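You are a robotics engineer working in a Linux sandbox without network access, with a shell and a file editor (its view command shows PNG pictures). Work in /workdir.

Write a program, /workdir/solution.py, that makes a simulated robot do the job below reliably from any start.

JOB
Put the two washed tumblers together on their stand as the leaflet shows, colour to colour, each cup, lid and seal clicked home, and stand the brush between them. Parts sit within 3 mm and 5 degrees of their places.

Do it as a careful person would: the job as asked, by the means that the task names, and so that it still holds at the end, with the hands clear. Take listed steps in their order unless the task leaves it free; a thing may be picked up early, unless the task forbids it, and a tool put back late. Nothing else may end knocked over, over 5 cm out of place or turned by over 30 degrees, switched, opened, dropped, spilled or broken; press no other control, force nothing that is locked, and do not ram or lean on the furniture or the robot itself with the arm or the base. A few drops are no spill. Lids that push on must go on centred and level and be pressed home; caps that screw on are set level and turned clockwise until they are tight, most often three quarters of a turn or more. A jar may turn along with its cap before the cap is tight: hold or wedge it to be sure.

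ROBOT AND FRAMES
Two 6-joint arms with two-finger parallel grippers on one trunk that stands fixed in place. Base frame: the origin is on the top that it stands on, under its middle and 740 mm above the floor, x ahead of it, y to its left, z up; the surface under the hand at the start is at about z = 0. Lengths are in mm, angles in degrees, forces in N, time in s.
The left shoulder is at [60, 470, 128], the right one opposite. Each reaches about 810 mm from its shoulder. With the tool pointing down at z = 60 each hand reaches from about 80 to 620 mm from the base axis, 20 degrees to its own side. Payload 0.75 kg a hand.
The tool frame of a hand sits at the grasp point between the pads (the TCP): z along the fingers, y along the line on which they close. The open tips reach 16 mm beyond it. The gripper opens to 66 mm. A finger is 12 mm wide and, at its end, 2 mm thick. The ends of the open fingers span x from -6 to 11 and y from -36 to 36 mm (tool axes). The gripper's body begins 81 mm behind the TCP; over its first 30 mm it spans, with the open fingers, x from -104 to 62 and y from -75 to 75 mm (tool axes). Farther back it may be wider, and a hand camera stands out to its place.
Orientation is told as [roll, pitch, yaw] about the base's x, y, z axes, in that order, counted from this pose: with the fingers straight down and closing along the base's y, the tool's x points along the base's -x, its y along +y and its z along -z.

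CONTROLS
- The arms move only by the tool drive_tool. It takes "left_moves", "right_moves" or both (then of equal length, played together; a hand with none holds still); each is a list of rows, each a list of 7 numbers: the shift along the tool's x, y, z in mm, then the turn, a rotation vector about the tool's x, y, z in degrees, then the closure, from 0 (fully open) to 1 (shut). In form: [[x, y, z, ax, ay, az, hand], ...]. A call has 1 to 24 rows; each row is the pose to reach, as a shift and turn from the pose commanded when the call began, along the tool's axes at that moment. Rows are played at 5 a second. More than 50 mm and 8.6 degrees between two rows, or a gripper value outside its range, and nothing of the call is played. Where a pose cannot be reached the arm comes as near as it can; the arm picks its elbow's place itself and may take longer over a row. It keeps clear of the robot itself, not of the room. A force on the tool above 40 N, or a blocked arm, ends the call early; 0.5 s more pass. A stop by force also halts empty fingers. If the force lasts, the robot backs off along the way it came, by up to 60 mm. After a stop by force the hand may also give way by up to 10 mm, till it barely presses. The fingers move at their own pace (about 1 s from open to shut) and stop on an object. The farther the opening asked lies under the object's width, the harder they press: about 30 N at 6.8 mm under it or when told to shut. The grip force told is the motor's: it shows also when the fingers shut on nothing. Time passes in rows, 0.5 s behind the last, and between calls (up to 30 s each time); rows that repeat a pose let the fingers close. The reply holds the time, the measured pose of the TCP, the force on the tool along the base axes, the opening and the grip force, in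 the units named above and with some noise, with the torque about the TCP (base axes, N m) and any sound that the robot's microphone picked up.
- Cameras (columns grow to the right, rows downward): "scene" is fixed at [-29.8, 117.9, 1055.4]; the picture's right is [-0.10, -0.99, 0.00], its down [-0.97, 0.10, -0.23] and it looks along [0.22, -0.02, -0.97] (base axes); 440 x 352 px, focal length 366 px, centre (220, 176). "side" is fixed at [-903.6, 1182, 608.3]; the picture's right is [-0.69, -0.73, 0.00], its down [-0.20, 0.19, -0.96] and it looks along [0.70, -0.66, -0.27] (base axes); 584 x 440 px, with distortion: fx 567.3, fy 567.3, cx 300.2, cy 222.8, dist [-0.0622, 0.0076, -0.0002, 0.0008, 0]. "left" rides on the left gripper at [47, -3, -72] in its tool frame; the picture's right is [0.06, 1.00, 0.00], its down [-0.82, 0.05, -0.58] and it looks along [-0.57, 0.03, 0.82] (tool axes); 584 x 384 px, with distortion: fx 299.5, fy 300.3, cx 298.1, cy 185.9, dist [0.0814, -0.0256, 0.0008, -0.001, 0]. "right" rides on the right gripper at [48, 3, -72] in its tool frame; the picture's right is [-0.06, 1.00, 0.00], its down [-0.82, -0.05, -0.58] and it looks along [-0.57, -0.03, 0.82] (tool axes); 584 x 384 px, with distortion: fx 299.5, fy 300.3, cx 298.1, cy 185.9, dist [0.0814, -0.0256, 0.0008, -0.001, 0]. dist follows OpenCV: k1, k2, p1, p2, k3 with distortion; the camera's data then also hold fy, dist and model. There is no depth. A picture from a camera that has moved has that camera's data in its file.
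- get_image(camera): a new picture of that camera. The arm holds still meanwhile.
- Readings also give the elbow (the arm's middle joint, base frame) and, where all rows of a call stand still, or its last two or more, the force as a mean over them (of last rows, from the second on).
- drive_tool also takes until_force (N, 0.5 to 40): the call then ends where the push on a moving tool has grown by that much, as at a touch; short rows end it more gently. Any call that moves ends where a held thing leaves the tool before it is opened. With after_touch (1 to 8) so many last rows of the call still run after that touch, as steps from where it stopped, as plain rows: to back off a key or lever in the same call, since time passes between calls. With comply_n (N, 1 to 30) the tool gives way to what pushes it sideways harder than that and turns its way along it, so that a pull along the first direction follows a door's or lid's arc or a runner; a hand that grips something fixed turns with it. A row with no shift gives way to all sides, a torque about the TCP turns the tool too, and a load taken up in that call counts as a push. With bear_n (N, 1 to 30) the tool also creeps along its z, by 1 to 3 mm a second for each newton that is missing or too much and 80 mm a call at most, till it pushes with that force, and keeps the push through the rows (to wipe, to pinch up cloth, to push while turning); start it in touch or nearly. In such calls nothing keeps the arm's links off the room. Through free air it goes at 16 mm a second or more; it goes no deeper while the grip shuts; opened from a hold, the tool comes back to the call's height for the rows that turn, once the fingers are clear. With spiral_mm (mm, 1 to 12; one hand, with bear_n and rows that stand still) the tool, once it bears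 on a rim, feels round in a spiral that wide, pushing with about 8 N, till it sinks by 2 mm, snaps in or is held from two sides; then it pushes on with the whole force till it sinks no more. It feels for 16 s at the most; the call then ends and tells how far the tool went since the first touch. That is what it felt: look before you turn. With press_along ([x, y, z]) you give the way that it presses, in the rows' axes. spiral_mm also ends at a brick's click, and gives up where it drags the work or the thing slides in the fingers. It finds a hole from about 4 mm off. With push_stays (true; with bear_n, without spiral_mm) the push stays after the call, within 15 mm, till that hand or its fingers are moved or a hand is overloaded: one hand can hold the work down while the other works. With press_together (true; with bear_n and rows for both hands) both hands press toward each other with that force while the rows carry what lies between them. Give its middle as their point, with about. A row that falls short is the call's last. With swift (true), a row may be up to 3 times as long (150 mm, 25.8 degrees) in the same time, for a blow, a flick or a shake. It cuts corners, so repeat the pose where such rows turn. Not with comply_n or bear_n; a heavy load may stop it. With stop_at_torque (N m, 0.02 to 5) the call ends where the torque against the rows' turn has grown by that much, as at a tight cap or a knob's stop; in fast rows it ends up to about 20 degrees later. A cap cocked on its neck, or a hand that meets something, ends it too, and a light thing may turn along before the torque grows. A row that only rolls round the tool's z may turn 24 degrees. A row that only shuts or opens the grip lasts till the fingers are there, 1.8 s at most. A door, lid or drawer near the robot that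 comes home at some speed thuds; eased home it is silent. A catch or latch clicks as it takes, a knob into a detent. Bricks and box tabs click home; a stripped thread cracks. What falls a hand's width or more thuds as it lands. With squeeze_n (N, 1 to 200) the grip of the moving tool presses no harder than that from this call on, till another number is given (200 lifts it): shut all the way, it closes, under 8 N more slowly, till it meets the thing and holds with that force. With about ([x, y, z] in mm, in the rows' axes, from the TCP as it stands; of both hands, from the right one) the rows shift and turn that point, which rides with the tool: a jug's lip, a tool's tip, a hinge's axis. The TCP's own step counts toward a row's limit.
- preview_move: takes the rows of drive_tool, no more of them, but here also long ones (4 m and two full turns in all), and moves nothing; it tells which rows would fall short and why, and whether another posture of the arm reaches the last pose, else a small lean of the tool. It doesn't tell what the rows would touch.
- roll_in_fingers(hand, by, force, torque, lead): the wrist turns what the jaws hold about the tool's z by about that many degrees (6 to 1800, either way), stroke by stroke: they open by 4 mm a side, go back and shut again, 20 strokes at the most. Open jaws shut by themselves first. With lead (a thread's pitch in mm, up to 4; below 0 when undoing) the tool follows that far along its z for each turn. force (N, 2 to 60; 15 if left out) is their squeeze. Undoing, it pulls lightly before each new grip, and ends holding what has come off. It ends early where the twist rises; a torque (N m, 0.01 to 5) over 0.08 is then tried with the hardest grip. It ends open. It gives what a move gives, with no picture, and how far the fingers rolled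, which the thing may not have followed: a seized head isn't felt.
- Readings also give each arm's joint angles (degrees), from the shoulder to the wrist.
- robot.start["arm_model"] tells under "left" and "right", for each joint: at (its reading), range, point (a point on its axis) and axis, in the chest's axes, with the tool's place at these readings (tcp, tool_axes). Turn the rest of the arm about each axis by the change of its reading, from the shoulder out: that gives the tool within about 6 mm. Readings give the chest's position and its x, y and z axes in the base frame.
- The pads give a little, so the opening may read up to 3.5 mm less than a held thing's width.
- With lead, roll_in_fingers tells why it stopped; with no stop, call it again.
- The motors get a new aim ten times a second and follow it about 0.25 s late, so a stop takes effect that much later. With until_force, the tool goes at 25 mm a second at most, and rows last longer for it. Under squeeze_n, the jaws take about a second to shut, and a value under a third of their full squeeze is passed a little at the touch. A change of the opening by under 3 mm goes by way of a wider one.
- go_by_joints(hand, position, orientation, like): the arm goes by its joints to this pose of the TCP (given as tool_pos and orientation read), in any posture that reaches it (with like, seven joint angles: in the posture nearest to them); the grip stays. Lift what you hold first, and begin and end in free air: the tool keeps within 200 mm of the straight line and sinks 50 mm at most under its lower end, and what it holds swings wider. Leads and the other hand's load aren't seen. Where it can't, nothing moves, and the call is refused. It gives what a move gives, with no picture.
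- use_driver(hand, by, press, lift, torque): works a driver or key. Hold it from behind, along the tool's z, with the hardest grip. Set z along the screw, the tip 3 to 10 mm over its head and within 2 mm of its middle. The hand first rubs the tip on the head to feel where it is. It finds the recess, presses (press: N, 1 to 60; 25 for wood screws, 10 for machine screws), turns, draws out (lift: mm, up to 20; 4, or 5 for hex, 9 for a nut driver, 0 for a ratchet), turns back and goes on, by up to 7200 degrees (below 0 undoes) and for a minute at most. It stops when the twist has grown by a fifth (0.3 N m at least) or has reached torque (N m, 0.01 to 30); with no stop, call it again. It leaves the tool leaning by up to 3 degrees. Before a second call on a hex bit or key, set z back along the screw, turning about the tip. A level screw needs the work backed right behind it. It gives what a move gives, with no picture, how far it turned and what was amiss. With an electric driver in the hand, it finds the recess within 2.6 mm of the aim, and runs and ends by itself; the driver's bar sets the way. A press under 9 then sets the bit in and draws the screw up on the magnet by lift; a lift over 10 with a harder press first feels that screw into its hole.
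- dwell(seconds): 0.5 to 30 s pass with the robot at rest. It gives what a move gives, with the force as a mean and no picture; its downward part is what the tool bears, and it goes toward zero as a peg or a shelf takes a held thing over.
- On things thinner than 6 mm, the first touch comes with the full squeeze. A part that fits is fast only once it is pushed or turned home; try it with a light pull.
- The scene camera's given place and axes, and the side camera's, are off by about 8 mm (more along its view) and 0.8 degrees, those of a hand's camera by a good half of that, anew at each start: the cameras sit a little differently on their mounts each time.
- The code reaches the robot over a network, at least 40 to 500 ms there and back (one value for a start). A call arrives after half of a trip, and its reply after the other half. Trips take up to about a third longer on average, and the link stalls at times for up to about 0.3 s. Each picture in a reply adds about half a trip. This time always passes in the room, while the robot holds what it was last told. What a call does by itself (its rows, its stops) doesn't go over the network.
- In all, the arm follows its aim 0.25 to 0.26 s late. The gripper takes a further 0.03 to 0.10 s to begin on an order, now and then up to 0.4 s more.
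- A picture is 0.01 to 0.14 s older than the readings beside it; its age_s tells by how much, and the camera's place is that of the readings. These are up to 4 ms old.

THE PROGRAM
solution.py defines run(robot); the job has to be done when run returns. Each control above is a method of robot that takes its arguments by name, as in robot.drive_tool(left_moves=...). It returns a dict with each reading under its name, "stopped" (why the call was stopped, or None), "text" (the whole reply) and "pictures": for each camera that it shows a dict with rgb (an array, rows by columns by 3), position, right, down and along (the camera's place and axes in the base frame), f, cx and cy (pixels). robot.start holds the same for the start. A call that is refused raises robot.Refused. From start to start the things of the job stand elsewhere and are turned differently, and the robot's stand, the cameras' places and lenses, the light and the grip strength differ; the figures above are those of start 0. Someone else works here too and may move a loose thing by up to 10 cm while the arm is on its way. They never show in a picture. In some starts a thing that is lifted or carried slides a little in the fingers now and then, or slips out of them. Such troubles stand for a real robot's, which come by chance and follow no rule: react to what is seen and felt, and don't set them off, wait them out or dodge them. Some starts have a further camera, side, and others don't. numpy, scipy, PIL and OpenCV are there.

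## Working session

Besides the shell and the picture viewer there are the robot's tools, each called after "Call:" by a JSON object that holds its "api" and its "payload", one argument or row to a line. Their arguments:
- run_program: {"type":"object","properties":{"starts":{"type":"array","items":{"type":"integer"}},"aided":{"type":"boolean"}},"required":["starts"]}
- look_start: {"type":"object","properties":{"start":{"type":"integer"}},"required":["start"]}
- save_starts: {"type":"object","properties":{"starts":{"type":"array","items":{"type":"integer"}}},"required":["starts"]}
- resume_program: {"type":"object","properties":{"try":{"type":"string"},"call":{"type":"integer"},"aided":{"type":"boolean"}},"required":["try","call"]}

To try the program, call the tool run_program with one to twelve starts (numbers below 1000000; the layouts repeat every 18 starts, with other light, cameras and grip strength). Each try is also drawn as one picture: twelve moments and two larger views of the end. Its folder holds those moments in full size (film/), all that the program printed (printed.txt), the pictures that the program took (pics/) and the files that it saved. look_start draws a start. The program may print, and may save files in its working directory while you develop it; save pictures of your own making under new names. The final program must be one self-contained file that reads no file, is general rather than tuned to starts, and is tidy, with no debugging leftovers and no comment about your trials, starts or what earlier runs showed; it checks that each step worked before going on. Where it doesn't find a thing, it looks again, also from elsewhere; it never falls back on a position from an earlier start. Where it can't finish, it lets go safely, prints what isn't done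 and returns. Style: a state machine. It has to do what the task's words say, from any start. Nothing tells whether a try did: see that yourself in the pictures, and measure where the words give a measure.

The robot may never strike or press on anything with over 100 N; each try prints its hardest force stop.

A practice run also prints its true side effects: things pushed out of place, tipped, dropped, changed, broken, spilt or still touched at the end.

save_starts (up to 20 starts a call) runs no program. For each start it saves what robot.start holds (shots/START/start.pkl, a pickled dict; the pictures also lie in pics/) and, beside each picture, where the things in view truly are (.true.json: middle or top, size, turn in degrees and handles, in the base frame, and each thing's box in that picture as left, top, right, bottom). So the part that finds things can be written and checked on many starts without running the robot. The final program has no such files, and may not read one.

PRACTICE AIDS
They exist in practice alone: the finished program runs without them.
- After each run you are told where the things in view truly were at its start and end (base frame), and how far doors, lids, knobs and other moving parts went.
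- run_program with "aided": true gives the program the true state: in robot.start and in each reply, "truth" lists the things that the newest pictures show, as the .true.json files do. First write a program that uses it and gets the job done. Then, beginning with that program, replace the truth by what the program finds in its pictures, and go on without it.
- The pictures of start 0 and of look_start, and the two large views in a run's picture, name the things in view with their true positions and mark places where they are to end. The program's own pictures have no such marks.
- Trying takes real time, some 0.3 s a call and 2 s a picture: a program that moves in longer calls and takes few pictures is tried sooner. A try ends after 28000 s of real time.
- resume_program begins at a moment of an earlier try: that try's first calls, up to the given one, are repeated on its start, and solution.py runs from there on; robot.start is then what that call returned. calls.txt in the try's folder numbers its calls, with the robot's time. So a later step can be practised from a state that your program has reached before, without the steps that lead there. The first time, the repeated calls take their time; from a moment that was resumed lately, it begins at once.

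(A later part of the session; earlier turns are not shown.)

Call:
{"api": "run_program", "payload": {
  "starts": [222,218],
  "aided": true
}}

```text
start 222: the program ran to its end; ended at 613 s after 404 calls; force stops 0; side effects: none; picture: runs/038_start222/film.png
truly, at the start (base frame, mm): tumbler stand middle [282.0, -56.0, 29.0], turned 83.0 degrees; teal silicone boot middle [151.0, -254.0, 15.0], turned 86.0 degrees; teal straw middle [312.0, -445.0, 18.0], turned -59.0 degrees; orange silicone boot middle [96.0, 127.0, 15.0], turned 59.0 degrees; orange straw middle [266.0, -370.0, 18.0], turned -59.0 degrees; straw brush middle [305.0, -397.0, 19.0], turned -59.0 degrees; teal tumbler middle [285.0, 183.0, 53.0], turned -122.0 degrees; teal tumbler lid middle [155.0, 256.0, 11.0], turned -86.0 degrees; teal straw seal middle [188.0, 384.0, 10.0], turned 137.0 degrees; orange tumbler middle [315.0, 285.0, 53.0], turned -71.0 degrees; orange tumbler lid middle [319.0, -259.0, 11.0], turned -73.0 degrees; orange straw seal middle [234.0, -237.0, 10.0], turned -96.0 degrees; leaflet middle [487.0, 8.0, 133.0], turned -92.0 degrees
truly, at the end (base frame, mm): tumbler stand middle [282.0, -56.0, 29.0], turned 83.0 degrees; teal silicone boot middle [282.0, -112.0, 27.0], turned 109.0 degrees; teal straw middle [282.0, -111.0, 106.0], turned -91.0 degrees; orange silicone boot middle [295.0, -2.0, 27.0], turned 31.0 degrees; orange straw middle [296.0, -1.0, 106.0], turned -45.0 degrees; straw brush middle [251.0, -54.0, 99.0], turned -92.0 degrees; teal tumbler middle [282.0, -112.0, 69.0], turned -138.0 degrees; teal tumbler lid middle [282.0, -112.0, 123.0], turned 13.0 degrees; teal straw seal middle [282.0, -112.0, 136.0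], turned -28.0 degrees; orange tumbler middle [295.0, -2.0, 69.0], turned -101.0 degrees; orange tumbler lid middle [295.0, -2.0, 123.0], turned -76.0 degrees; orange straw seal middle [295.0, -2.0, 136.0], turned -56.0 degrees; straw rest middle [288.0, -407.0, 10.0], turned -59.0 degrees
[404 finish] All parts are in their places.
[404 finish] cpu 70 clock 613.1 looks 97

start 218: the program ran to its end; ended at 658 s after 453 calls; force stops 0; side effects: none; picture: runs/038_start218/film.png
truly, at the start (base frame, mm): tumbler stand middle [341.0, -94.0, 29.0], turned -83.0 degrees; teal silicone boot middle [176.0, -191.0, 15.0], turned 94.0 degrees; teal straw middle [350.0, -470.0, 18.0], turned -69.0 degrees; orange silicone boot middle [473.0, -89.0, 15.0], turned 58.0 degrees; orange straw middle [318.0, -388.0, 18.0], turned -69.0 degrees; straw brush middle [351.0, -421.0, 19.0], turned -69.0 degrees; teal tumbler middle [464.0, 44.0, 53.0], turned -105.0 degrees; teal tumbler lid middle [162.0, 142.0, 11.0], turned 127.0 degrees; teal straw seal middle [483.0, 251.0, 10.0], turned -101.0 degrees; orange tumbler middle [334.0, 124.0, 53.0], turned -77.0 degrees; orange tumbler lid middle [400.0, -266.0, 11.0], turned -86.0 degrees; orange straw seal middle [282.0, -256.0, 10.0], turned -47.0 degrees; leaflet middle [624.0, -70.0, 133.0], turned -90.0 degrees; straw rest middle [334.0, -429.0, 10.0], turned -69.0 degrees
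truly, at the end (base frame, mm): tumbler stand middle [341.0, -94.0, 29.0], turned -83.0 degrees; teal silicone boot middle [329.0, -38.0, 27.0], turned 116.0 degrees; teal straw middle [329.0, -37.0, 106.0], turned -89.0 degrees; orange silicone boot middle [341.0, -149.0, 27.0], turned 63.0 degrees; orange straw middle [341.0, -149.0, 106.0], turned -73.0 degrees; straw brush middle [373.0, -91.0, 99.0], turned 27.0 degrees; teal tumbler middle [329.0, -38.0, 69.0], turned -121.0 degrees; teal tumbler lid middle [329.0, -38.0, 123.0], turned 109.0 degrees; teal straw seal middle [329.0, -38.0, 136.0], turned -130.0 degrees; orange tumbler middle [341.0, -149.0, 69.0], turned -96.0 degrees; orange tumbler lid middle [341.0, -149.0, 123.0], turned -65.0 degrees; orange straw seal middle [341.0, -149.0, 136.0], turned -22.0 degrees; straw rest middle [334.0, -428.0, 10.0], turned -69.0 degrees
[309 aim] aim (orange seal): it has swung in the fingers
[313 aim] aim (orange seal): it has swung in the fingers
[453 finish] All parts are in their places.
[453 finish] cpu 75 clock 658.0 looks 107
```

```bash
cd /workdir && ls && cat dev/build.sh && wc -l src/*.py /tmp/solution_v12_clean.py && diff -r src /tmp/src_v12 && echo same
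```

```text
__pycache__
dev
pics
runs
shots
solution.py
src
start0
#!/bin/bash
# build.sh [dev [stress]]
cd /workdir; cat src/*.py > solution.py; if [ "$1" = dev ]; then cat dev/instr.py >> solution.py; fi; if [ -n "$2" ]; then cat dev/$2.py >> solution.py; fi; python3 -m py_compile solution.py && wc -l solution.py
   146 src/a_geometry.py
   201 src/b_shapes.py
   115 src/c_picture.py
   306 src/d_estimate.py
   214 src/e_arm.py
   460 src/f_scene.py
   370 src/g_plan.py
   561 src/h_job.py
  2373 /tmp/solution_v12_clean.py
  4746 total
same
```

```bash
cd /workdir && grep -n -i "swung" runs/038_start218/log.txt | head; echo; cat runs/037_start222/printed.txt; echo; cat runs/037_start218/printed.txt
```

```text
375:!! aim (orange seal): it has swung in the fingers
382:!! aim (orange seal): it has swung in the fingers

grasp (teal seal): out of reach
grasp (teal seal): out of reach
grasp (teal seal): out of reach
All parts are in their places.

aim (orange seal): it has swung in the fingers
aim (orange seal): it has swung in the fingers
aim (orange seal): it has swung in the fingers
aim (orange seal): it has swung in the fingers
All parts are in their places.
```

```bash
cd /workdir && sed -n 360,400p runs/038_start218/log.txt | cut -c1-260
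```

```text
  [292 t399] approach orange seal right lean 0 tips 11.5 cost 3 spot None
    look 66 right 0.2s osea:97[-6,-2,-1]
  [296 t408] grasp orange seal 
      #297 t410 r z43.6 F[0.7, 0.5, 1.3] w45.9 true [282, -256, 10] t0  
      #298 t411 r z30.0 F[1.2, -0.6, 1.8] w45.9 true [282, -256, 10] t0  
      #299 t412 r z29.5 F[0.4, 1.4, 3.6] w25.5 true [282, -257, 10] t1  
  [299 t412] lift orange seal pad off [ 0.88  0.06 -0.47]
      #300 t414 r z63.8 F[-0.2, 0.0, -2.2] w25.5 true [283, -256, 44] t1  
  [300 t414] carry orange seal 
  [304 t428] aim orange seal 
    look 67 left 0.5s sta:76[-6,-1,5] oboo:92[-5,-2,-1] tcup:85[-6,-2,-1] ocup:88[-5,-2,-1] tlid:97[-6,-2,0] olid:100[-5,-2,0] tsea:85[-6,-2,0] osea:75[-5,-1,-2] bru:91[-5,-3,0]
    look 68 right 0.5s sta:80[-6,-1,5] tboo:92[-6,-2,0] oboo:98[-5,-2,-1] tcup:85[-6,-2,-1] ocup:67[-5,-2,-1] olid:97[-5,-2,0] osea:92[-6,-2,0]
      #307 t430 r z174.7 F[-1.0, 0.2, 0.7] w25.5 true [342, -148, 154] t0 rel [1, 1, 18]  
    look 69 left 0.4s sta:79[-6,-1,5] oboo:93[-5,-2,-1] tcup:89[-6,-2,-1] ocup:84[-5,-2,-1] tlid:97[-6,-2,0] olid:97[-5,-2,0] tsea:87[-6,-2,0] osea:68[-5,-1,-2] bru:89[-5,-3,0]
    look 70 right 0.4s sta:80[-6,-1,5] tboo:93[-6,-2,0] oboo:93[-5,-2,-1] tcup:89[-6,-2,-1] ocup:73[-5,-2,-1] olid:91[-5,-2,0] osea:69[-5,-1,2]
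!! aim (orange seal): it has swung in the fingers
  [309 t430] recover orange seal 
  [309 t430] withdraw orange seal 
  [310 t433] carry orange seal 
  [311 t438] aim orange seal 
    look 71 left 0.4s sta:79[-6,-1,5] oboo:85[-5,-2,-1] tcup:89[-6,-2,-1] ocup:79[-5,-2,-1] tlid:100[-6,-2,0] olid:97[-5,-2,0] tsea:87[-6,-2,0] osea:100[-7,-3,0] bru:87[-5,-3,0]
    look 72 right 0.2s olid:100[-6,-2,0] osea:98[-7,-2,-1]
!! aim (orange seal): it has swung in the fingers
  [313 t438] recover orange seal 
  [313 t438] withdraw orange seal 
  [313 t438] carry orange seal 
  [316 t453] aim orange seal 
    look 73 left 0.3s sta:74[-6,-1,5] oboo:85[-6,-2,-1] tcup:81[-6,-2,-1] ocup:93[-6,-2,-1] tlid:92[-6,-2,0] olid:95[-6,-2,0] tsea:76[-6,-2,0] osea:100[-6,-3,0] ostr:96[-6,-3,0] bru:95[-5,-3,0]
    look 74 right 0.3s sta:79[-6,-1,5] tboo:89[-6,-2,0] oboo:90[-6,-2,-1] tcup:87[-6,-2,-1] ocup:65[-6,-2,-1] olid:100[-6,-2,0] osea:93[-6,-2,0]
      #319 t455 r z172.5 F[3.8, 3.4, 0.9] w25.5 true [341, -149, 151] t1 rel [0, 0, 15]  
    look 75 left 0.3s sta:79[-6,-1,5] oboo:75[-6,-2,0] tcup:86[-6,-2,-1] ocup:95[-6,-2,-1] tlid:95[-6,-2,0] olid:95[-6,-2,0] tsea:85[-6,-2,0] osea:86[-6,-3,1] ostr:96[-6,-3,0] bru:92[-5,-3,0]
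    look 76 right 0.4s sta:80[-6,-1,5] tboo:91[-6,-2,0] oboo:94[-6,-2,0] ocup:72[-6,-2,-1] olid:100[-6,-2,0] osea:63[-6,-2,1]
      #322 t457 r z168.3 F[3.2, 2.6, 0.2] w25.5 true [341, -149, 147] t0 rel [0, 0, 11]  
  [322 t457] insert orange seal est [-0.56  0.14 11.8 ] axis [-0.02  0.02] true [0, 0, 11]
      #323 t458 r z161.9 F[-1.0, -0.6, -0.2] w25.5 true [342, -150, 141] t0 rel [1, -1, 5]  
      #324 t460 r z156.9 F[0.8, -0.2, 2.9] w25.5 true [341, -149, 136] t0 rel [0, 0, 0]  SNAP
  [324 t460] release orange seal est [-0.39  0.18  0.34] axis [-0.27 -0.27] true [0, 0, 0]
      #325 t460 r z156.8 F[0.3, 1.0, 2.0] w25.5 true [341, -149, 136] t0  
      #326 t462 r z156.8 F[1.1, 0.6, 0.0] w45.5 true [341, -149, 136] t0  
      #327 t463 r z184.2 F[0.1, 0.0, -2.1] w45.5 true [341, -149, 136] t0  
  [327 t463] check orange seal 
```

```bash
cd /workdir && cat src/h_job.py
```

```text
# ----------------------------------------------------------------- the job

# Poses to look at the table from: degrees toward the middle, mm from the shoulder, lean.
SURVEY = ((0, 230, -15), (28, 230, -15), (52, 280, -8), (72, 260, -12))
SWEEP = [(swing, *stance) for swing in (-25, 0, 20, 40, 60, 80, 100) for stance in ((215, -20), (350, -2))]
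TRIES, MOST_TROUBLES = 16, 150


def lookout(arm, swing, distance, lean):
    heading = swing * -np.sign(SHOULDER[arm.side][1])
    return pose(SHOULDER[arm.side] * [1, 1, 0] + turn(2, heading) @ [distance, 0, 250], leaning(heading, lean))


class Job:
    """The state machine. Each state does one step and returns the next state; any trouble leads to recover."""

    def __init__(self, robot):
        self.link = Link(robot)
        self.scene = Scene(self.link)
        self.planner = Planner(self.scene)
        self.parts = list(self.scene.parts.values())        # in the leaflet's order
        self.home = set()           # parts that sit in their place, clicked if they click
        self.doubted = set()        # parts that had clicked and may have popped out again
        self.tries = dict.fromkeys(self.parts, 0)
        self.retouched = dict.fromkeys(self.parts, 0)       # grips in a row on a seated part that did not help
        self.inspections = self.setbacks = self.troubles = 0
        self.part, (self.watcher, self.arm) = self.parts[0], self.scene.arms.values()
        self.plan = self.hover = self.facing = self.origin = None

    def run(self):
        state = self.survey
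        while state and self.troubles < 2 * MOST_TROUBLES:
            try:
                state = state()
            except Exception as trouble:        # whatever it is, the hands are not to stop in the middle of the work
                print(f'{state.__name__} ({self.part.name}): {trouble}')
                self.troubles += 1
                state = self.recover
        undone = [part.name for part in self.parts if part not in self.home]
        print('Not done: ' + ', '.join(undone) if undone else 'All parts are in their places.')

    # -- getting about

    def travel(self, arm, frame):
        goal, other = arm.solve(frame), self.scene.other(arm)
        if goal is None:
            raise Trouble(f'the {arm.side} hand cannot reach its goal')
        legs = self.planner.route(arm, goal)
        if legs is None:
            self.park(other)
            legs = self.planner.route(arm, goal, thorough=True)
        if legs is None:
            raise Trouble(f'no clear way for the {arm.side} hand')
        arm.move(*legs)

    def park(self, arm):
        goal = arm.solve(lookout(arm, *SURVEY[0]))
        legs = np.abs(goal - arm.q).max() > 3 and self.planner.route(arm, goal, thorough=True)
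        if legs:
            arm.move(*legs)

    def make_room(self, *frames):
        """Parks the watching hand if it is near where the working hand is going."""
        room = Room(self.scene, self.scene.things, (self.watcher, self.watcher.q))
        bodies = [self.arm.body(q) for q in map(self.arm.solve, frames) if q is not None]
        if any((room.from_arm(points) - berth).min() < 28 for points, berth in bodies):
            self.park(self.watcher)

    def post(self, arms, target, watched, **wishes):
        """Brings the camera of one of the arms to where it sees the watched things; returns that arm."""
        posts = {arm: self.planner.watch_post(arm, target, watched, **wishes) for arm in arms}
        arm = min(posts, key=lambda arm: posts[arm][0])
        if posts[arm][1]:
            arm.move(*posts[arm][1])
        arm.open_wide()
        return arm

    def sweep(self, near):
        """Takes the hands over the whole table, first to where they see a place; yields each hand that arrives."""
        views = [(arm, lookout(arm, *stance)) for arm in self.scene.arms.values() for stance in SWEEP]
        for arm, frame in sorted(views, key=lambda view: np.linalg.norm(apply(view[1], (-100, 0, 240)) - near)):
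            with contextlib.suppress(Trouble):
                self.travel(arm, frame)
                arm.open_wide()
                yield arm

    def look_both(self):
        return {**self.scene.look(self.watcher), **self.scene.look(self.arm)}

    def shows(self, part):
        """Whether the part is where it is taken to be; each hand in turn goes to look."""
        for arm in sorted(self.scene.arms.values(), key=lambda arm: arm is self.arm):
            self.post([arm], part.middle(), [(part, part.frame())])
            if part in self.scene.look(arm):
                return True
        return False

    # -- the part in hand

    @property
    def handling(self):
        return HANDLING[self.part.kind]

    def pick_pose(self):
        frame = self.planner.pick_pose(self.part)
        return end_over(self.part, frame) if self.plan.reversed else frame

    def pick_frames(self):
        """The fingers' frames on the part and over it."""
        hand = self.plan.hand_on(self.pick_pose(), self.plan.heading)
        return hand, raised(hand, self.planner.rise(self.part, self.pick_pose(), self.plan.tips))

    def take(self):
        """Books the part as held. The fingers have centred it between them."""
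        arm, frame = self.arm, self.pick_pose()
        self.origin = frame, arm.frame()[:3, :3]
        off_centre = apply(inverse(arm.frame()) @ frame, UP * self.plan.tips)[1]
        arm.flange.moved_to(arm.q)
        self.part.put(arm.fingers, pose(-off_centre * arm.frame()[:3, 1]) @ frame, (1.5, .5, 1.5, 1, 1.5, 1),
                      arm.frame() @ pose(PAD))
        arm.held = self.part

    def destination(self):
        """Where the part is to go, and how deep it enters there."""
        if self.plan.spot is not None:
            return self.plan.spot, 0.
        return self.planner.seat(self.part), self.handling.entry

    def place_frame(self, height):
        """The fingers' frame that holds the part at a height over its destination."""
        seat, axis = self.destination()[0], self.facing @ self.part.local[:3, 2]
        righting = unit(np.cross(axis, seat[:3, 2])) * angle_between(axis, seat[:3, 2])
        rotation = step_pose(np.r_[0, 0, 0, righting])[:3, :3] @ self.facing
        return pose(seat[:3, 3] + UP * height, rotation) @ pose(-self.part.local[:3, 3])

    def way_down(self):
        """The fingers' frames over the destination, in it and at its mouth."""
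        entry = self.destination()[1]
        return [self.place_frame(height) for height in (entry + HOVER - 4, 0, entry + 5)]

    def watch(self, unsure):
        """Posts the other hand where it sees the part go in, looking across the direction that is unsure."""
        seat, entry = self.destination()
        watched = [(self.part, raised(seat, entry + 5))]
        if self.plan.spot is None:
            watched.append((self.planner.support(self.part), self.planner.support(self.part).frame()))
        busy = [q for q in map(self.arm.solve, self.way_down()) if q is not None]
        self.post([self.watcher], seat[:3, 3] + UP * entry, watched, busy=busy, shunned=[unsure, -unsure])

    def sight(self):
        return self.destination()[0][:3, 3] - self.watcher.camera.frame()[:3, 3]

    def lean(self):
        """The lean at which the fingers now hold the part upright."""
        return np.degrees(np.arctan2(-self.part.local[0, 2], -self.part.local[2, 2]))

    def measure(self):
        """Measures the part in the fingers and its destination with both cameras."""
        expected = self.destination()[0]
        if self.part not in self.look_both() or not self.holding():
            raise Trouble('it does not show in the fingers')
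        if self.scene.stand.lost() or np.linalg.norm((self.destination()[0] - expected)[:3, 3]) > 12:
            raise Trouble('the stand is not where it was')
        if abs(self.lean() - self.plan.lean) > 8:
            raise Trouble('it has swung in the fingers')

    def height(self):
        return self.arm.frame()[2] @ self.part.local[:, 3] - self.destination()[0][2, 3]

    def holding(self):
        return -5 < self.arm.width - self.handling.widths[self.plan.tips] < 2.5

    def off_seat(self, part):
        """How far the part's foot, or its middle, is beside its place."""
        point = part.shape.middle * (part.parent is None)
        return np.hypot(*(apply(part.frame(), point) - self.planner.seat(part)[:3, 3])[:2])

    def in_seat(self, part):
        off = apply(inverse(self.planner.seat(part)), part.middle()) - part.shape.middle
        tilt = angle_between(part.frame()[:3, 2], UP)
        upright = tilt < 7 or part.kind == 'straw' and tilt > 173
        return upright and np.hypot(*off[:2]) < (8 if part.kind in RODS else 4) and abs(off[2]) < 5

    @staticmethod
    def askew(rod):
        return angle_between(rod.frame()[:3, 2], UP) > 1.8

    def has_entered(self):
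        """Whether a rod's foot is in its hole: one that meets the rim swings aside with hardly any force."""
        self.part.loosen(self.part.spread((.3, .1, .3, .3, 1.5, .3)))
        seen = self.part in self.scene.look(self.watcher)
        if not seen:
            self.watch(self.sight())
            seen = self.part in self.scene.look(self.watcher)
        return seen and self.off_seat(self.part) < 5

    def lodge(self, part):
        """Takes the part to sit in its seat, within the play that it has there. A rod may lean about its hole."""
        handling, seat = HANDLING[part.kind], self.planner.seat(part)
        play = .1 if part in self.home and handling.press else handling.play
        tilt, pivot = (2.5, raised(seat, handling.entry - 15)) if part.kind in RODS else (.1, None)
        part.put(self.planner.support(part), seat, (play, play, play / 2, tilt, tilt, 0), pivot)
        part.fast = part.kind not in RODS

    def lose(self, part):
        """Takes the part to have fallen, unless it carries another."""
        if not any(other.rests_on(part) for other in self.parts):
            self.scene.lose(part)
            self.home.discard(part)
            self.doubted.discard(part)

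    def jostle(self):
        """A hand has been at work on the stand, which may have shifted, as may the parts in their seats."""
        self.scene.stand.loosen(self.scene.stand.spread((.7, .7, 0, 0, 0, .4)))
        for part in self.parts:
            if self.planner.seated(part) and part.colour == self.part.colour:
                self.lodge(part)

    def listen(self):
        """Books what was heard. A pop does not tell which joint came apart; the lowest is the weakest."""
        while self.link.sounds:
            joints = [p for p in self.parts if HANDLING[p.kind].press and self.part.colour in (p.colour, '')]
            if self.link.sounds.pop(0) == 'pop':
                self.doubt(joints)
                continue
            for part in sorted(joints, key=lambda part: part is not self.part):
                if part not in self.home and self.off_seat(part) < 8:
                    self.home.add(part)
                    self.doubted.discard(part)
                    self.retouched[part] = 0
                    break

    def doubt(self, parts):
        """Marks the first of these parts that is home to be pressed once more."""
        for part in parts:
            if part in self.home and HANDLING[part.kind].press and self.retouched[part] < 2:
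                self.home.remove(part)
                self.doubted.add(part)
                return

    def bear(self, limit):
        """Bears down harder step by step, till a click, till the part gives way or up to the limit."""
        arm = self.arm
        rest, top = arm.aim, arm.frame()[2, 3]
        for force in np.arange(3, limit + 1, 3):
            self.listen()
            if self.part in self.home or arm.frame()[2, 3] < top - 2.5:
                break
            arm.push(rest, force)
        self.listen()

    # -- states

    def survey(self):
        scene = self.scene
        shots = [scene.shoot(arm, self.link.robot.start['pictures'][side]) for side, arm in scene.arms.items()]
        scene.find_leaflet(shots)
        for arm in scene.arms.values():
            for stance in SURVEY[::-1]:
                with contextlib.suppress(Trouble):
                    self.travel(arm, lookout(arm, *stance))
                    shots.append(scene.shoot(arm))
        scene.survey(shots)
        return self.choose

    def choose(self):
        """Takes up the first part that is not home and has something to go into."""
        self.listen()
        if self.troubles >= MOST_TROUBLES:
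            return self.finish
        for part in self.parts:
            support = self.planner.support(part)
            ready = support is self.scene.stand or self.planner.seated(support)
            if part not in self.home and self.tries[part] < TRIES and ready:
                self.part, self.setbacks = part, 0
                self.tries[part] += 1
                if self.scene.stand.lost() or part.lost() and not part.stray:
                    return self.search
                if part.stray:
                    return self.hunt
                return self.check if self.planner.seated(part) and not self.handling.press else self.prepare
        return self.inspect

    def search(self):
        """Looks all over the table for the stand, or for a part that stands elsewhere."""
        wanted = self.scene.stand if self.scene.stand.lost() else self.part
        for arm in self.sweep(wanted.middle()):
            self.scene.look(arm)
            if not wanted.lost():
                return self.choose
        wanted.stray = wanted is self.part
        self.tries[self.part] += 2
        raise Trouble(f'the {wanted.name} is nowhere to be seen')

    def hunt(self):
        """Looks for a fallen part till views from several sides agree on how it lies. Mostly a strong lead ends it."""
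        part, arms = self.part, self.scene.arms.values()
        hunt = Hunt(self.scene, part, self.planner.seat(part))
        sweep, places = self.sweep(part.middle()), list(hunt.perches)
        enough = hunt.STRONG if self.tries[part] % 4 else np.inf
        for arm in arms:
            hunt.add(self.scene.shoot(arm))
        while (lead := hunt.best()) is None or not hunt.visited(lead) or lead.support < enough:
            if lead and not hunt.visited(lead) and len(hunt.visits) < 40:
                hunt.suppose(lead)
                place = part.middle()
                arm = self.post(arms, place, [(part, part.frame())], shunned=hunt.sights(place), close=True)
                hunt.visits.append((place, arm.camera_at(arm.frame())[:3, 3]))
            elif places:
                place = places.pop()
                arm = self.post(arms, place, [(part, pose(place - part.shape.middle))])
            elif (arm := next(sweep, None)) is None:
                break
            hunt.add(self.scene.shoot(arm))
        if lead is None:
            self.tries[part] += 3
            raise Trouble('it is nowhere to be seen')
        hunt.adopt(lead)
        if not self.in_seat(part):
            return self.prepare
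        self.lodge(part)
        return self.check

    def prepare(self):
        """Plans the grip. The more often a part has been tried, the nearer the hand may come to what is beside it."""
        part, graze = self.part, np.clip(2 * (self.tries[self.part] - 3), 0, 8)
        self.plan = self.planner.regrip(part, self.arm) if self.planner.seated(part) else self.planner.plan(part, graze)
        if self.plan is None:
            part.stray = part.parent is None
            raise Trouble('no hand can take it to its place')
        self.arm, self.watcher = self.plan.arm, self.scene.other(self.plan.arm)
        self.hover = self.pick_frames()[1]
        self.make_room(*self.pick_frames())
        return self.approach

    def approach(self):
        """Hovers over the part and makes sure that it is still there."""
        arm, part, expected, axis = self.arm, self.part, self.part.middle(), self.part.frame()[:3, 2]
        if abs(arm.width - self.plan.opening(part)) > 2:
            arm.set_fingers(self.plan.opening(part))
        self.travel(arm, self.hover)
        if part not in self.scene.look(arm) and (part.missed if part.stray else not self.planner.seated(part)):
            part.missed = True
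            raise Trouble('it is not where it was')
        as_planned = np.linalg.norm(part.middle() - expected) < 12 and angle_between(part.frame()[:3, 2], axis) < 10
        return self.grasp if as_planned else self.choose

    def grasp(self):
        arm, part, (goal, over) = self.arm, self.part, self.pick_frames()
        arm.settle(raised(over, 6 - HOVER), PAD, 1.)
        arm.settle(goal, PAD, 1.5 + self.plan.graze / 2)
        arm.set_fingers(0)
        if not self.holding():
            arm.set_fingers(self.plan.opening(part))
            if part.kind in RODS and self.planner.seated(part):
                self.lodge(part)
            else:
                self.lose(part)
            raise Trouble('the fingers did not close on it')
        if not self.planner.seated(part):
            return self.lift
        return self.straighten if part.kind in RODS else self.tighten

    def tighten(self):
        """Presses a part home that sits in its seat but has not clicked, or may have popped out."""
        arm, part = self.arm, self.part
        self.bear(self.handling.press)
        arm.relax()
        arm.set_fingers(self.plan.opening(part))
        arm.glide(self.pick_frames()[1], ease=6)
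        self.listen()
        if part in self.doubted:
            self.retouched[part] += 1
            self.doubted.remove(part)
            self.home.add(part)
            self.doubt(sorted((p for p in self.parts if p.colour == part.colour or p.kind == 'cup'),
                              key=lambda p: (self.retouched[p], p.colour != part.colour)))
        self.jostle()
        return self.choose

    def straighten(self):
        """Stands a rod upright that leans in its hole."""
        self.take()
        self.facing = self.origin[1]
        self.hover = self.way_down()[0]
        self.arm.settle(self.place_frame(6), self.part.local[:3, 3], .7)
        return self.insert

    def lift(self):
        self.take()
        self.hover = raised(self.arm.frame(), HOVER + 12)
        self.arm.glide(self.hover, ease=6)
        return self.carry

    def carry(self):
        """Brings the part over its destination. A rod may swing between the pads, so it is watched along their line."""
        arm, part, (seat, entry) = self.arm, self.part, self.destination()
        self.plan.lean = self.lean()
        if seat is self.origin[0]:
            self.facing = self.origin[1]
        else:
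            heading = self.planner.best_heading(Room(self.scene), part, self.plan, seat, entry + HOVER)[1]
            if heading is None:
                raise Trouble('the hand has no room at its place')
            self.facing = self.plan.hand_on(seat, heading)[:3, :3]
        frames = self.way_down()
        self.make_room(*frames)
        self.travel(arm, frames[0])
        self.hover = frames[0]
        if self.setbacks % 3 == 2:
            self.watch(self.sight())
        else:
            self.watch(np.cross(self.facing[:, 1], UP) if part.kind in RODS else UP)
        return self.aim

    def aim(self):
        """Brings the part just over its destination, measuring both on the way."""
        part, entry = self.part, self.destination()[1]
        part.loosen(part.spread((1.5, .3, 1.5, .5, 2.5, .5)))
        self.measure()
        self.arm.glide(self.place_frame(entry + 10))
        if part.kind in RODS:
            self.watch(self.sight())
        self.measure()
        self.arm.settle(self.place_frame(entry + 4), part.local[:3, 3], .7)
        return self.insert

    def insert(self):
        """Lowers the part until it clicks or rests on something."""
        arm, part, (seat, entry) = self.arm, self.part, self.destination()
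        press = self.handling.press * (self.plan.spot is None)
        deep_enough, too_deep = (min(entry - 3, 6), -5) if entry else (np.inf, -ROD_HEIGHT)
        moving, entered = True, False
        while moving and part not in self.home and self.height() > too_deep:
            before = self.height()
            if not 12 < before < entry - 7:
                arm.creep(part.local[:3, 3], seat[:3, 3] + UP * (before - 4.5))
            elif entered or part.kind not in RODS or (entered := self.has_entered()):
                arm.glide(self.place_frame(max(before - 40, 7)), pace=12, learn=False)
            else:
                raise Trouble('it has slid past its hole')
            self.listen()
            if before - self.height() < 1.5:
                self.bear(press if press and self.height() < deep_enough else 6 * (self.height() > 2))
                moving = before - self.height() > 2.5
        if part not in self.home and self.height() > deep_enough:
            raise Trouble('it does not go in')
        return self.release

    def release(self):
        arm, part, seat = self.arm, self.part, self.destination()[0]
        self.hover = raised(arm.frame(), self.planner.rise(part, seat, self.plan.tips))
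        arm.held = None
        if self.plan.spot is None:
            self.lodge(part)
            self.jostle()
        else:
            part.put(None, seat, self.scene.room_to_be(part, 3, 2))
        arm.relax()
        arm.set_fingers(self.plan.opening(part))
        arm.glide(self.hover, ease=6)
        return self.check

    def check(self):
        """Sees that the part is where it was let go. One that does not click is home once it is seen in its seat."""
        part = self.part
        self.listen()
        seen = part in self.look_both() or part in self.home or self.shows(part)
        if not seen:
            self.lose(part)
            raise Trouble('it does not show where it was let go')
        if self.planner.seated(part) and part.kind == 'brush' and self.off_seat(part) > 8:
            part.put(None, part.frame(), self.scene.room_to_be(part, 3, 2))
            raise Trouble('it stands beside its tube')
        if self.planner.seated(part) and part.kind in RODS:
            return self.gauge
        if self.planner.seated(part) and not self.handling.press:
            self.home.add(part)
        return self.choose

    def gauge(self):
        """Looks at a rod from as many sides as it takes to know whether it stands upright in its hole."""
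        part, top, sights = self.part, apply(self.part.frame(), UP * 140), []
        while np.linalg.norm(unsure := part.unsure_lean()) > .6 and len(sights) < 3:
            arm = self.post(self.scene.arms.values(), top, [(part, part.frame())], shunned=[unsure, -unsure, *sights])
            self.scene.look(arm)
            sights.append(top - arm.camera.frame()[:3, 3])
        if not self.askew(part):
            self.home.add(part)
            return self.choose
        self.tries[part] += 3
        return self.prepare if self.tries[part] < TRIES else self.choose

    def recover(self):
        """After a trouble: tries again with the part in hand, puts it back, or starts anew."""
        arm, part = self.arm, self.part
        if arm.held and not self.holding():
            self.lose(part)
            arm.held, self.setbacks = None, 0
        self.setbacks += 1
        if not arm.held:
            return self.withdraw if self.setbacks < 3 else self.choose
        if self.setbacks > 7:
            return self.let_go
        if self.setbacks > 4:
            self.plan.spot = self.origin[0]
        return self.withdraw

    def withdraw(self):
        """Goes straight up from where the hand was at work, as far as the arm reaches."""
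        arm = self.arm
        if arm.closure == 1 and not arm.held:
            arm.set_fingers(self.handling.opening)
        if self.hover is not None:
            off = (self.hover - arm.frame())[:3, 3]
            goal = next(filter(arm.straight, (raised(arm.frame(), off[2] * share) for share in (1, .7, .4))), None)
            if off[2] > 3 and np.hypot(*off[:2]) < 30 and goal is not None:
                arm.glide(goal, ease=6)
        return self.carry if arm.held else self.choose

    def let_go(self):
        """The last resort: lowers the part onto what is below it, and opens the fingers there."""
        arm, part = self.arm, self.part
        arm.held, self.hover, self.setbacks = None, arm.frame(), 0
        top = np.inf
        while arm.frame()[2, 3] < top - 4 and arm.straight(raised(arm.frame(), -12)):
            top = arm.frame()[2, 3]
            arm.glide(raised(arm.frame(), -12), learn=False)
        arm.relax()
        self.lose(part)
        arm.set_fingers(Arm.OPEN)
        return self.withdraw

    def inspect(self):
        """Looks at the finished work from both sides, and goes back to what is amiss."""
        self.inspections += 1
        if self.inspections > 3 or not self.home:
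            return self.finish
        seen, rods = set(), [part for part in self.parts if part in self.home and part.kind in RODS]
        for rod in rods:
            self.lodge(rod)
        for arm in self.scene.arms.values():
            self.post([arm], self.scene.stand.middle() + UP * 70, [(part, part.frame()) for part in self.home])
            seen |= set(self.scene.look(arm))
        amiss = [part for part in self.parts[::-1] if part in self.home - seen and part.missed and not self.shows(part)]
        for part in amiss:
            self.lose(part)
        askew = set(filter(self.askew, rods))
        self.home -= askew
        return self.choose if amiss or askew or self.link.sounds else self.finish

    def finish(self):
        for arm in self.scene.arms.values():
            with contextlib.suppress(Trouble):
                self.park(arm)


def run(robot):
    Job(robot).run()
```

```bash
cd /workdir && cat src/e_arm.py
```

```text
# -------------------------------------------------------------------- arms

PAD = np.array([3.4, 0, 11])        # where the fingers bear on a part, in their frame


class Trouble(Exception):
    """A step did not go as planned."""


class Link:
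    """Passes calls on to the robot, hands the readings to the arms and keeps the sounds that were heard."""

    def __init__(self, robot):
        self.robot, self.arms, self.sounds = robot, {}, []

    def call(self, control, **arguments):
        try:
            reply = getattr(self.robot, control)(**arguments)
        except self.robot.Refused as refusal:
            raise Trouble(f'{control} was refused: {refusal}') from refusal
        self.sounds += re.findall('snap|pop', str(reply.get('heard', '')))
        if control != 'get_image':
            stopped = reply['stopped'] or 'out of reach' in reply['text']
            for arm in self.arms.values():
                arm.read(reply)
                arm.aim_known &= not stopped
            if stopped:
                raise Trouble(reply['stopped'] or 'out of reach')
        return reply


class Arm:
    """One arm: its readings, the estimate of its true pose, and its motion."""
    OPEN = 66.
    # reading minus command after a joint has last moved down or up its scale, in degrees
    LAG = np.array([[.2, .5, .9, .25, .35, .2], [-.2, .1, 0., -.25, -.25, -.2]])
    SLACK = np.array([.06, .1, .06, .04, .04, .1])      # smaller turns are not worth making
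    GIVE = np.array([.2, .125, .15, .6, .5, 1.])        # degrees per N m

    def __init__(self, link, side, belief):
        self.link, self.side = link, side
        self.closure, self.held = 0., None
        self.learned = np.zeros((2, 6))
        self.read(link.robot.start)
        self.aim, self.aim_known = self.q - self.lag(self.q).mean(0), False
        data = link.robot.start['pictures'][side]
        self.lens, self.mount = Lens(data), inverse(forward(side, self.q)) @ camera_pose(data)
        self.flange = Flange(belief, side, self.q)
        self.camera = Node(belief, self.flange, self.mount, (3.2, 3.2, 5.5, .5, .5, .5))
        self.fingers = Thing(belief, 'fingers', '', finger_shape(self.OPEN))
        self.fingers.put(self.flange, self.flange.frame(), (.8, .3, .8, .3, .3, .3), self.flange.frame())

    def read(self, reply):
        def told(name):
            return reply[f'{self.side}_{name}']
        rotation = Rotation.from_euler('xyz', told('orientation'), degrees=True).as_matrix() @ FINGERS_DOWN
        self.q = np.delete(told('joint angles'), 2)
        self.q = self.sharpened(pose(told('tool_pos'), rotation))
        self.width = told('grip_width')

    def sharpened(self, tool):
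        """The joint readings, made to agree with the more finely told tool pose."""
        near, twists = forward(self.side, self.q, True)
        weight = np.r_[[.4] * 3, np.ones(3), [.2] * 6]
        rows = np.vstack([adjoint(inverse(near)) @ twists, np.eye(6)]) * weight[:, None]
        wanted = np.r_[pose_step(inverse(near) @ tool), np.zeros(6)] * weight
        return self.q + np.linalg.lstsq(rows, wanted, rcond=None)[0]

    def frame(self, q=None):
        """Where the fingers truly are at these readings."""
        return self.flange.frame(self.q if q is None else q) @ self.fingers.local

    def solve(self, frame):
        """The readings at which the fingers truly are at the frame, or None."""
        q = self.flange.readings_for(frame @ inverse(self.fingers.local))
        return q if joint_margin(q) > 0 else None

    def camera_at(self, frame):
        return frame @ inverse(self.fingers.local) @ self.camera.local

    def blocks(self, frame, width=None):
        return [apply(frame, block) for block in hand_blocks(self.width if width is None else width)]

    def body(self, q, width=OPEN, load=None):
        """Points on the hand, its load and the forearm at readings q, and the berth that each should keep."""
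        frame, (points, berth) = self.frame(q), hand_points(round(width))
        load = np.zeros((0, 3)) if load is None else load
        forearm = np.linspace(apply(frame, (0, 0, -200)), elbow_at(self.side, q), 7)
        return (np.vstack([apply(frame, np.vstack([points, load])), forearm]),
                np.r_[berth, np.zeros(len(load)), np.full(len(forearm), 45)])

    def lag(self, q):
        lag = self.LAG + self.learned
        lag[0, 1] += 1.4 * joint_load(self.side, q)[1]
        return lag

    def send(self, aims):
        """Plays joint commands as rows."""
        for first in range(0, len(aims), 24):
            some, base = aims[first:first + 24], inverse(forward(self.side, self.aim))
            rows = [[*pose_step(base @ forward(self.side, aim)).tolist(), self.closure] for aim in some]
            self.link.call('drive_tool', **{self.side + '_moves': rows})
            self.aim = some[-1]

    def anchor(self):
        """Makes the robot's commanded pose known again, after the start or a stop."""
        if not self.aim_known:
            self.aim = self.q - self.lag(self.q).mean(0)
            tool = forward(self.side, self.aim)
            angles = Rotation.from_matrix(tool[:3, :3] @ FINGERS_DOWN).as_euler('xyz', degrees=True)
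            self.link.call('go_by_joints', hand=self.side, position=tool[:3, 3].tolist(),
                           orientation=angles.tolist(), like=np.insert(self.q, 2, 0).tolist())
            self.aim_known = True

    def rows_along(self, aims, pace, ease):
        """Spaces commands along a chain of joint commands: fast in the middle, slow at the ends."""
        steps = [pose_step(inverse(forward(self.side, a)) @ forward(self.side, b)) for a, b in zip(aims, aims[1:])]
        travelled = np.cumsum([0] + [max(np.linalg.norm(s[:3]), 5.8 * np.linalg.norm(s[3:]), 1e-3) for s in steps])
        marks = [0.]
        while marks[-1] < travelled[-1]:
            marks.append(marks[-1] + min(ease, pace, max(12., .6 * (travelled[-1] - marks[-1]))))
            ease *= 2.2
        marks = travelled[-1] * (1 - np.array(marks[-2::-1]) / marks[-1])
        return list(np.array([np.interp(marks, travelled, joint) for joint in np.transpose(aims)]).T)

    def move(self, *legs, pace=42., ease=8., learn=True):
        """Goes along chains of joint readings, leading each joint by the lag of the way it turns."""
        self.anchor()
        start, q, aim, rows = self.q, self.q, self.aim, []
        way = np.full(6, -1)
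        for leg in legs:
            aims = [aim]
            aim = np.r_[q[0] - self.lag(q)[:, 0].mean(), aim[1:]]
            for goal in leg:
                pieces = int(np.abs(goal - q).max() / 3) + 1
                turning = np.abs(goal - q) > self.SLACK
                way = np.where(turning, goal > q, way)
                for share in np.arange(1, pieces + 1) / pieces:
                    between = q + (goal - q) * share
                    aim = np.where(turning, between - self.lag(between)[way, range(6)], aim)
                    aims.append(aim)
                q = np.where(turning, goal, q)
            rows += self.rows_along(aims, pace, ease)
        self.send(rows)
        for joint in np.flatnonzero((np.abs(self.q - start) > .1) & (way >= 0) & learn):
            self.learned[way[joint], joint] += .6 * np.clip(self.q[joint] - q[joint], -.6, .6)

    def straight(self, goal, start=None):
        """Joint readings along the straight line to the goal, or None if some are out of reach."""
        start = self.frame() if start is None else start
        step = pose_step(inverse(start) @ goal)
        pieces = int(max(np.linalg.norm(step[:3]), 4 * np.linalg.norm(step[3:])) / 15) + 1
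        chain = [self.solve(start @ step_pose(step * i / pieces)) for i in range(1, pieces + 1)]
        return None if any(q is None for q in chain) else chain

    def glide(self, goal, pace=20., ease=3., learn=True):
        chain = self.straight(goal)
        if chain is None:
            raise Trouble(f'the {self.side} hand cannot reach its goal')
        self.move(chain, pace=pace, ease=ease, learn=learn)

    def creep(self, point, target):
        """Brings a point that rides on the fingers to a target near by.

        The big joints stick when they turn back. So the arm only sinks, by the elbow alone where the shoulder
        would have to rise for it, and the wrist does the sideways part.
        """
        off, twists = target - apply(self.frame(), point), self.twists(target)
        sinking = np.array([0, 0, min(off[2], 0), 0, 0, 0])
        step = np.linalg.solve(twists, sinking)
        if step[1] < 0:
            step = np.r_[0, 0, np.linalg.solve(twists[2:, 2:], sinking[2:])]
        aside = off[:2] - twists[:2] @ step
        if np.hypot(*aside) > .4:
            step[3:5] += np.clip(np.linalg.lstsq(twists[:2, 3:5], aside, rcond=.15)[0], -1, 1)
        self.move([self.q + step], pace=10., ease=4., learn=False)

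    def settle(self, goal, point, tolerance):
        """Comes to rest with a point that rides on the fingers over its place in the goal, always from above."""
        self.glide(goal)
        for attempt in range(12):
            off, slack = apply(goal, point) - apply(self.frame(), point), .3 * max(attempt - 3, 0)
            if np.hypot(*off[:2]) > 3.5 or off[2] > 2.5 + slack:
                self.glide(raised(goal, 7 * (off[2] > 2.5)))
            elif np.hypot(*off[:2]) > tolerance + slack or -off[2] > max(tolerance, 1.5) + slack:
                self.creep(point, apply(goal, point) - .25 * off[2] * UP)
            else:
                return
        raise Trouble(f'the {self.side} hand does not come to rest at its goal')

    def twists(self, point):
        """How a point on the hand moves and turns per degree of each joint."""
        return adjoint(pose(-point)) @ forward(self.side, self.q + self.flange.offsets(self.q), True)[1]

    def push(self, rest, force):
        """Commands the soft joints so far beyond the rest command that the fingers bear down with a force."""
        lever = self.twists(apply(self.frame(), PAD))[2]
        self.send([rest - self.GIVE * np.degrees(force * lever) / 1000])

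    def relax(self):
        """Takes all load off what the fingers touch."""
        self.anchor()
        self.send(self.rows_along([self.aim, self.q - self.lag(self.q).mean(0)], 25., 25.))

    def set_fingers(self, width):
        self.anchor()
        self.closure = float(np.clip(1 - width / self.OPEN, 0, 1))
        self.send([self.aim] * 2)

    def open_wide(self):
        if self.closure:
            self.set_fingers(self.OPEN)
```

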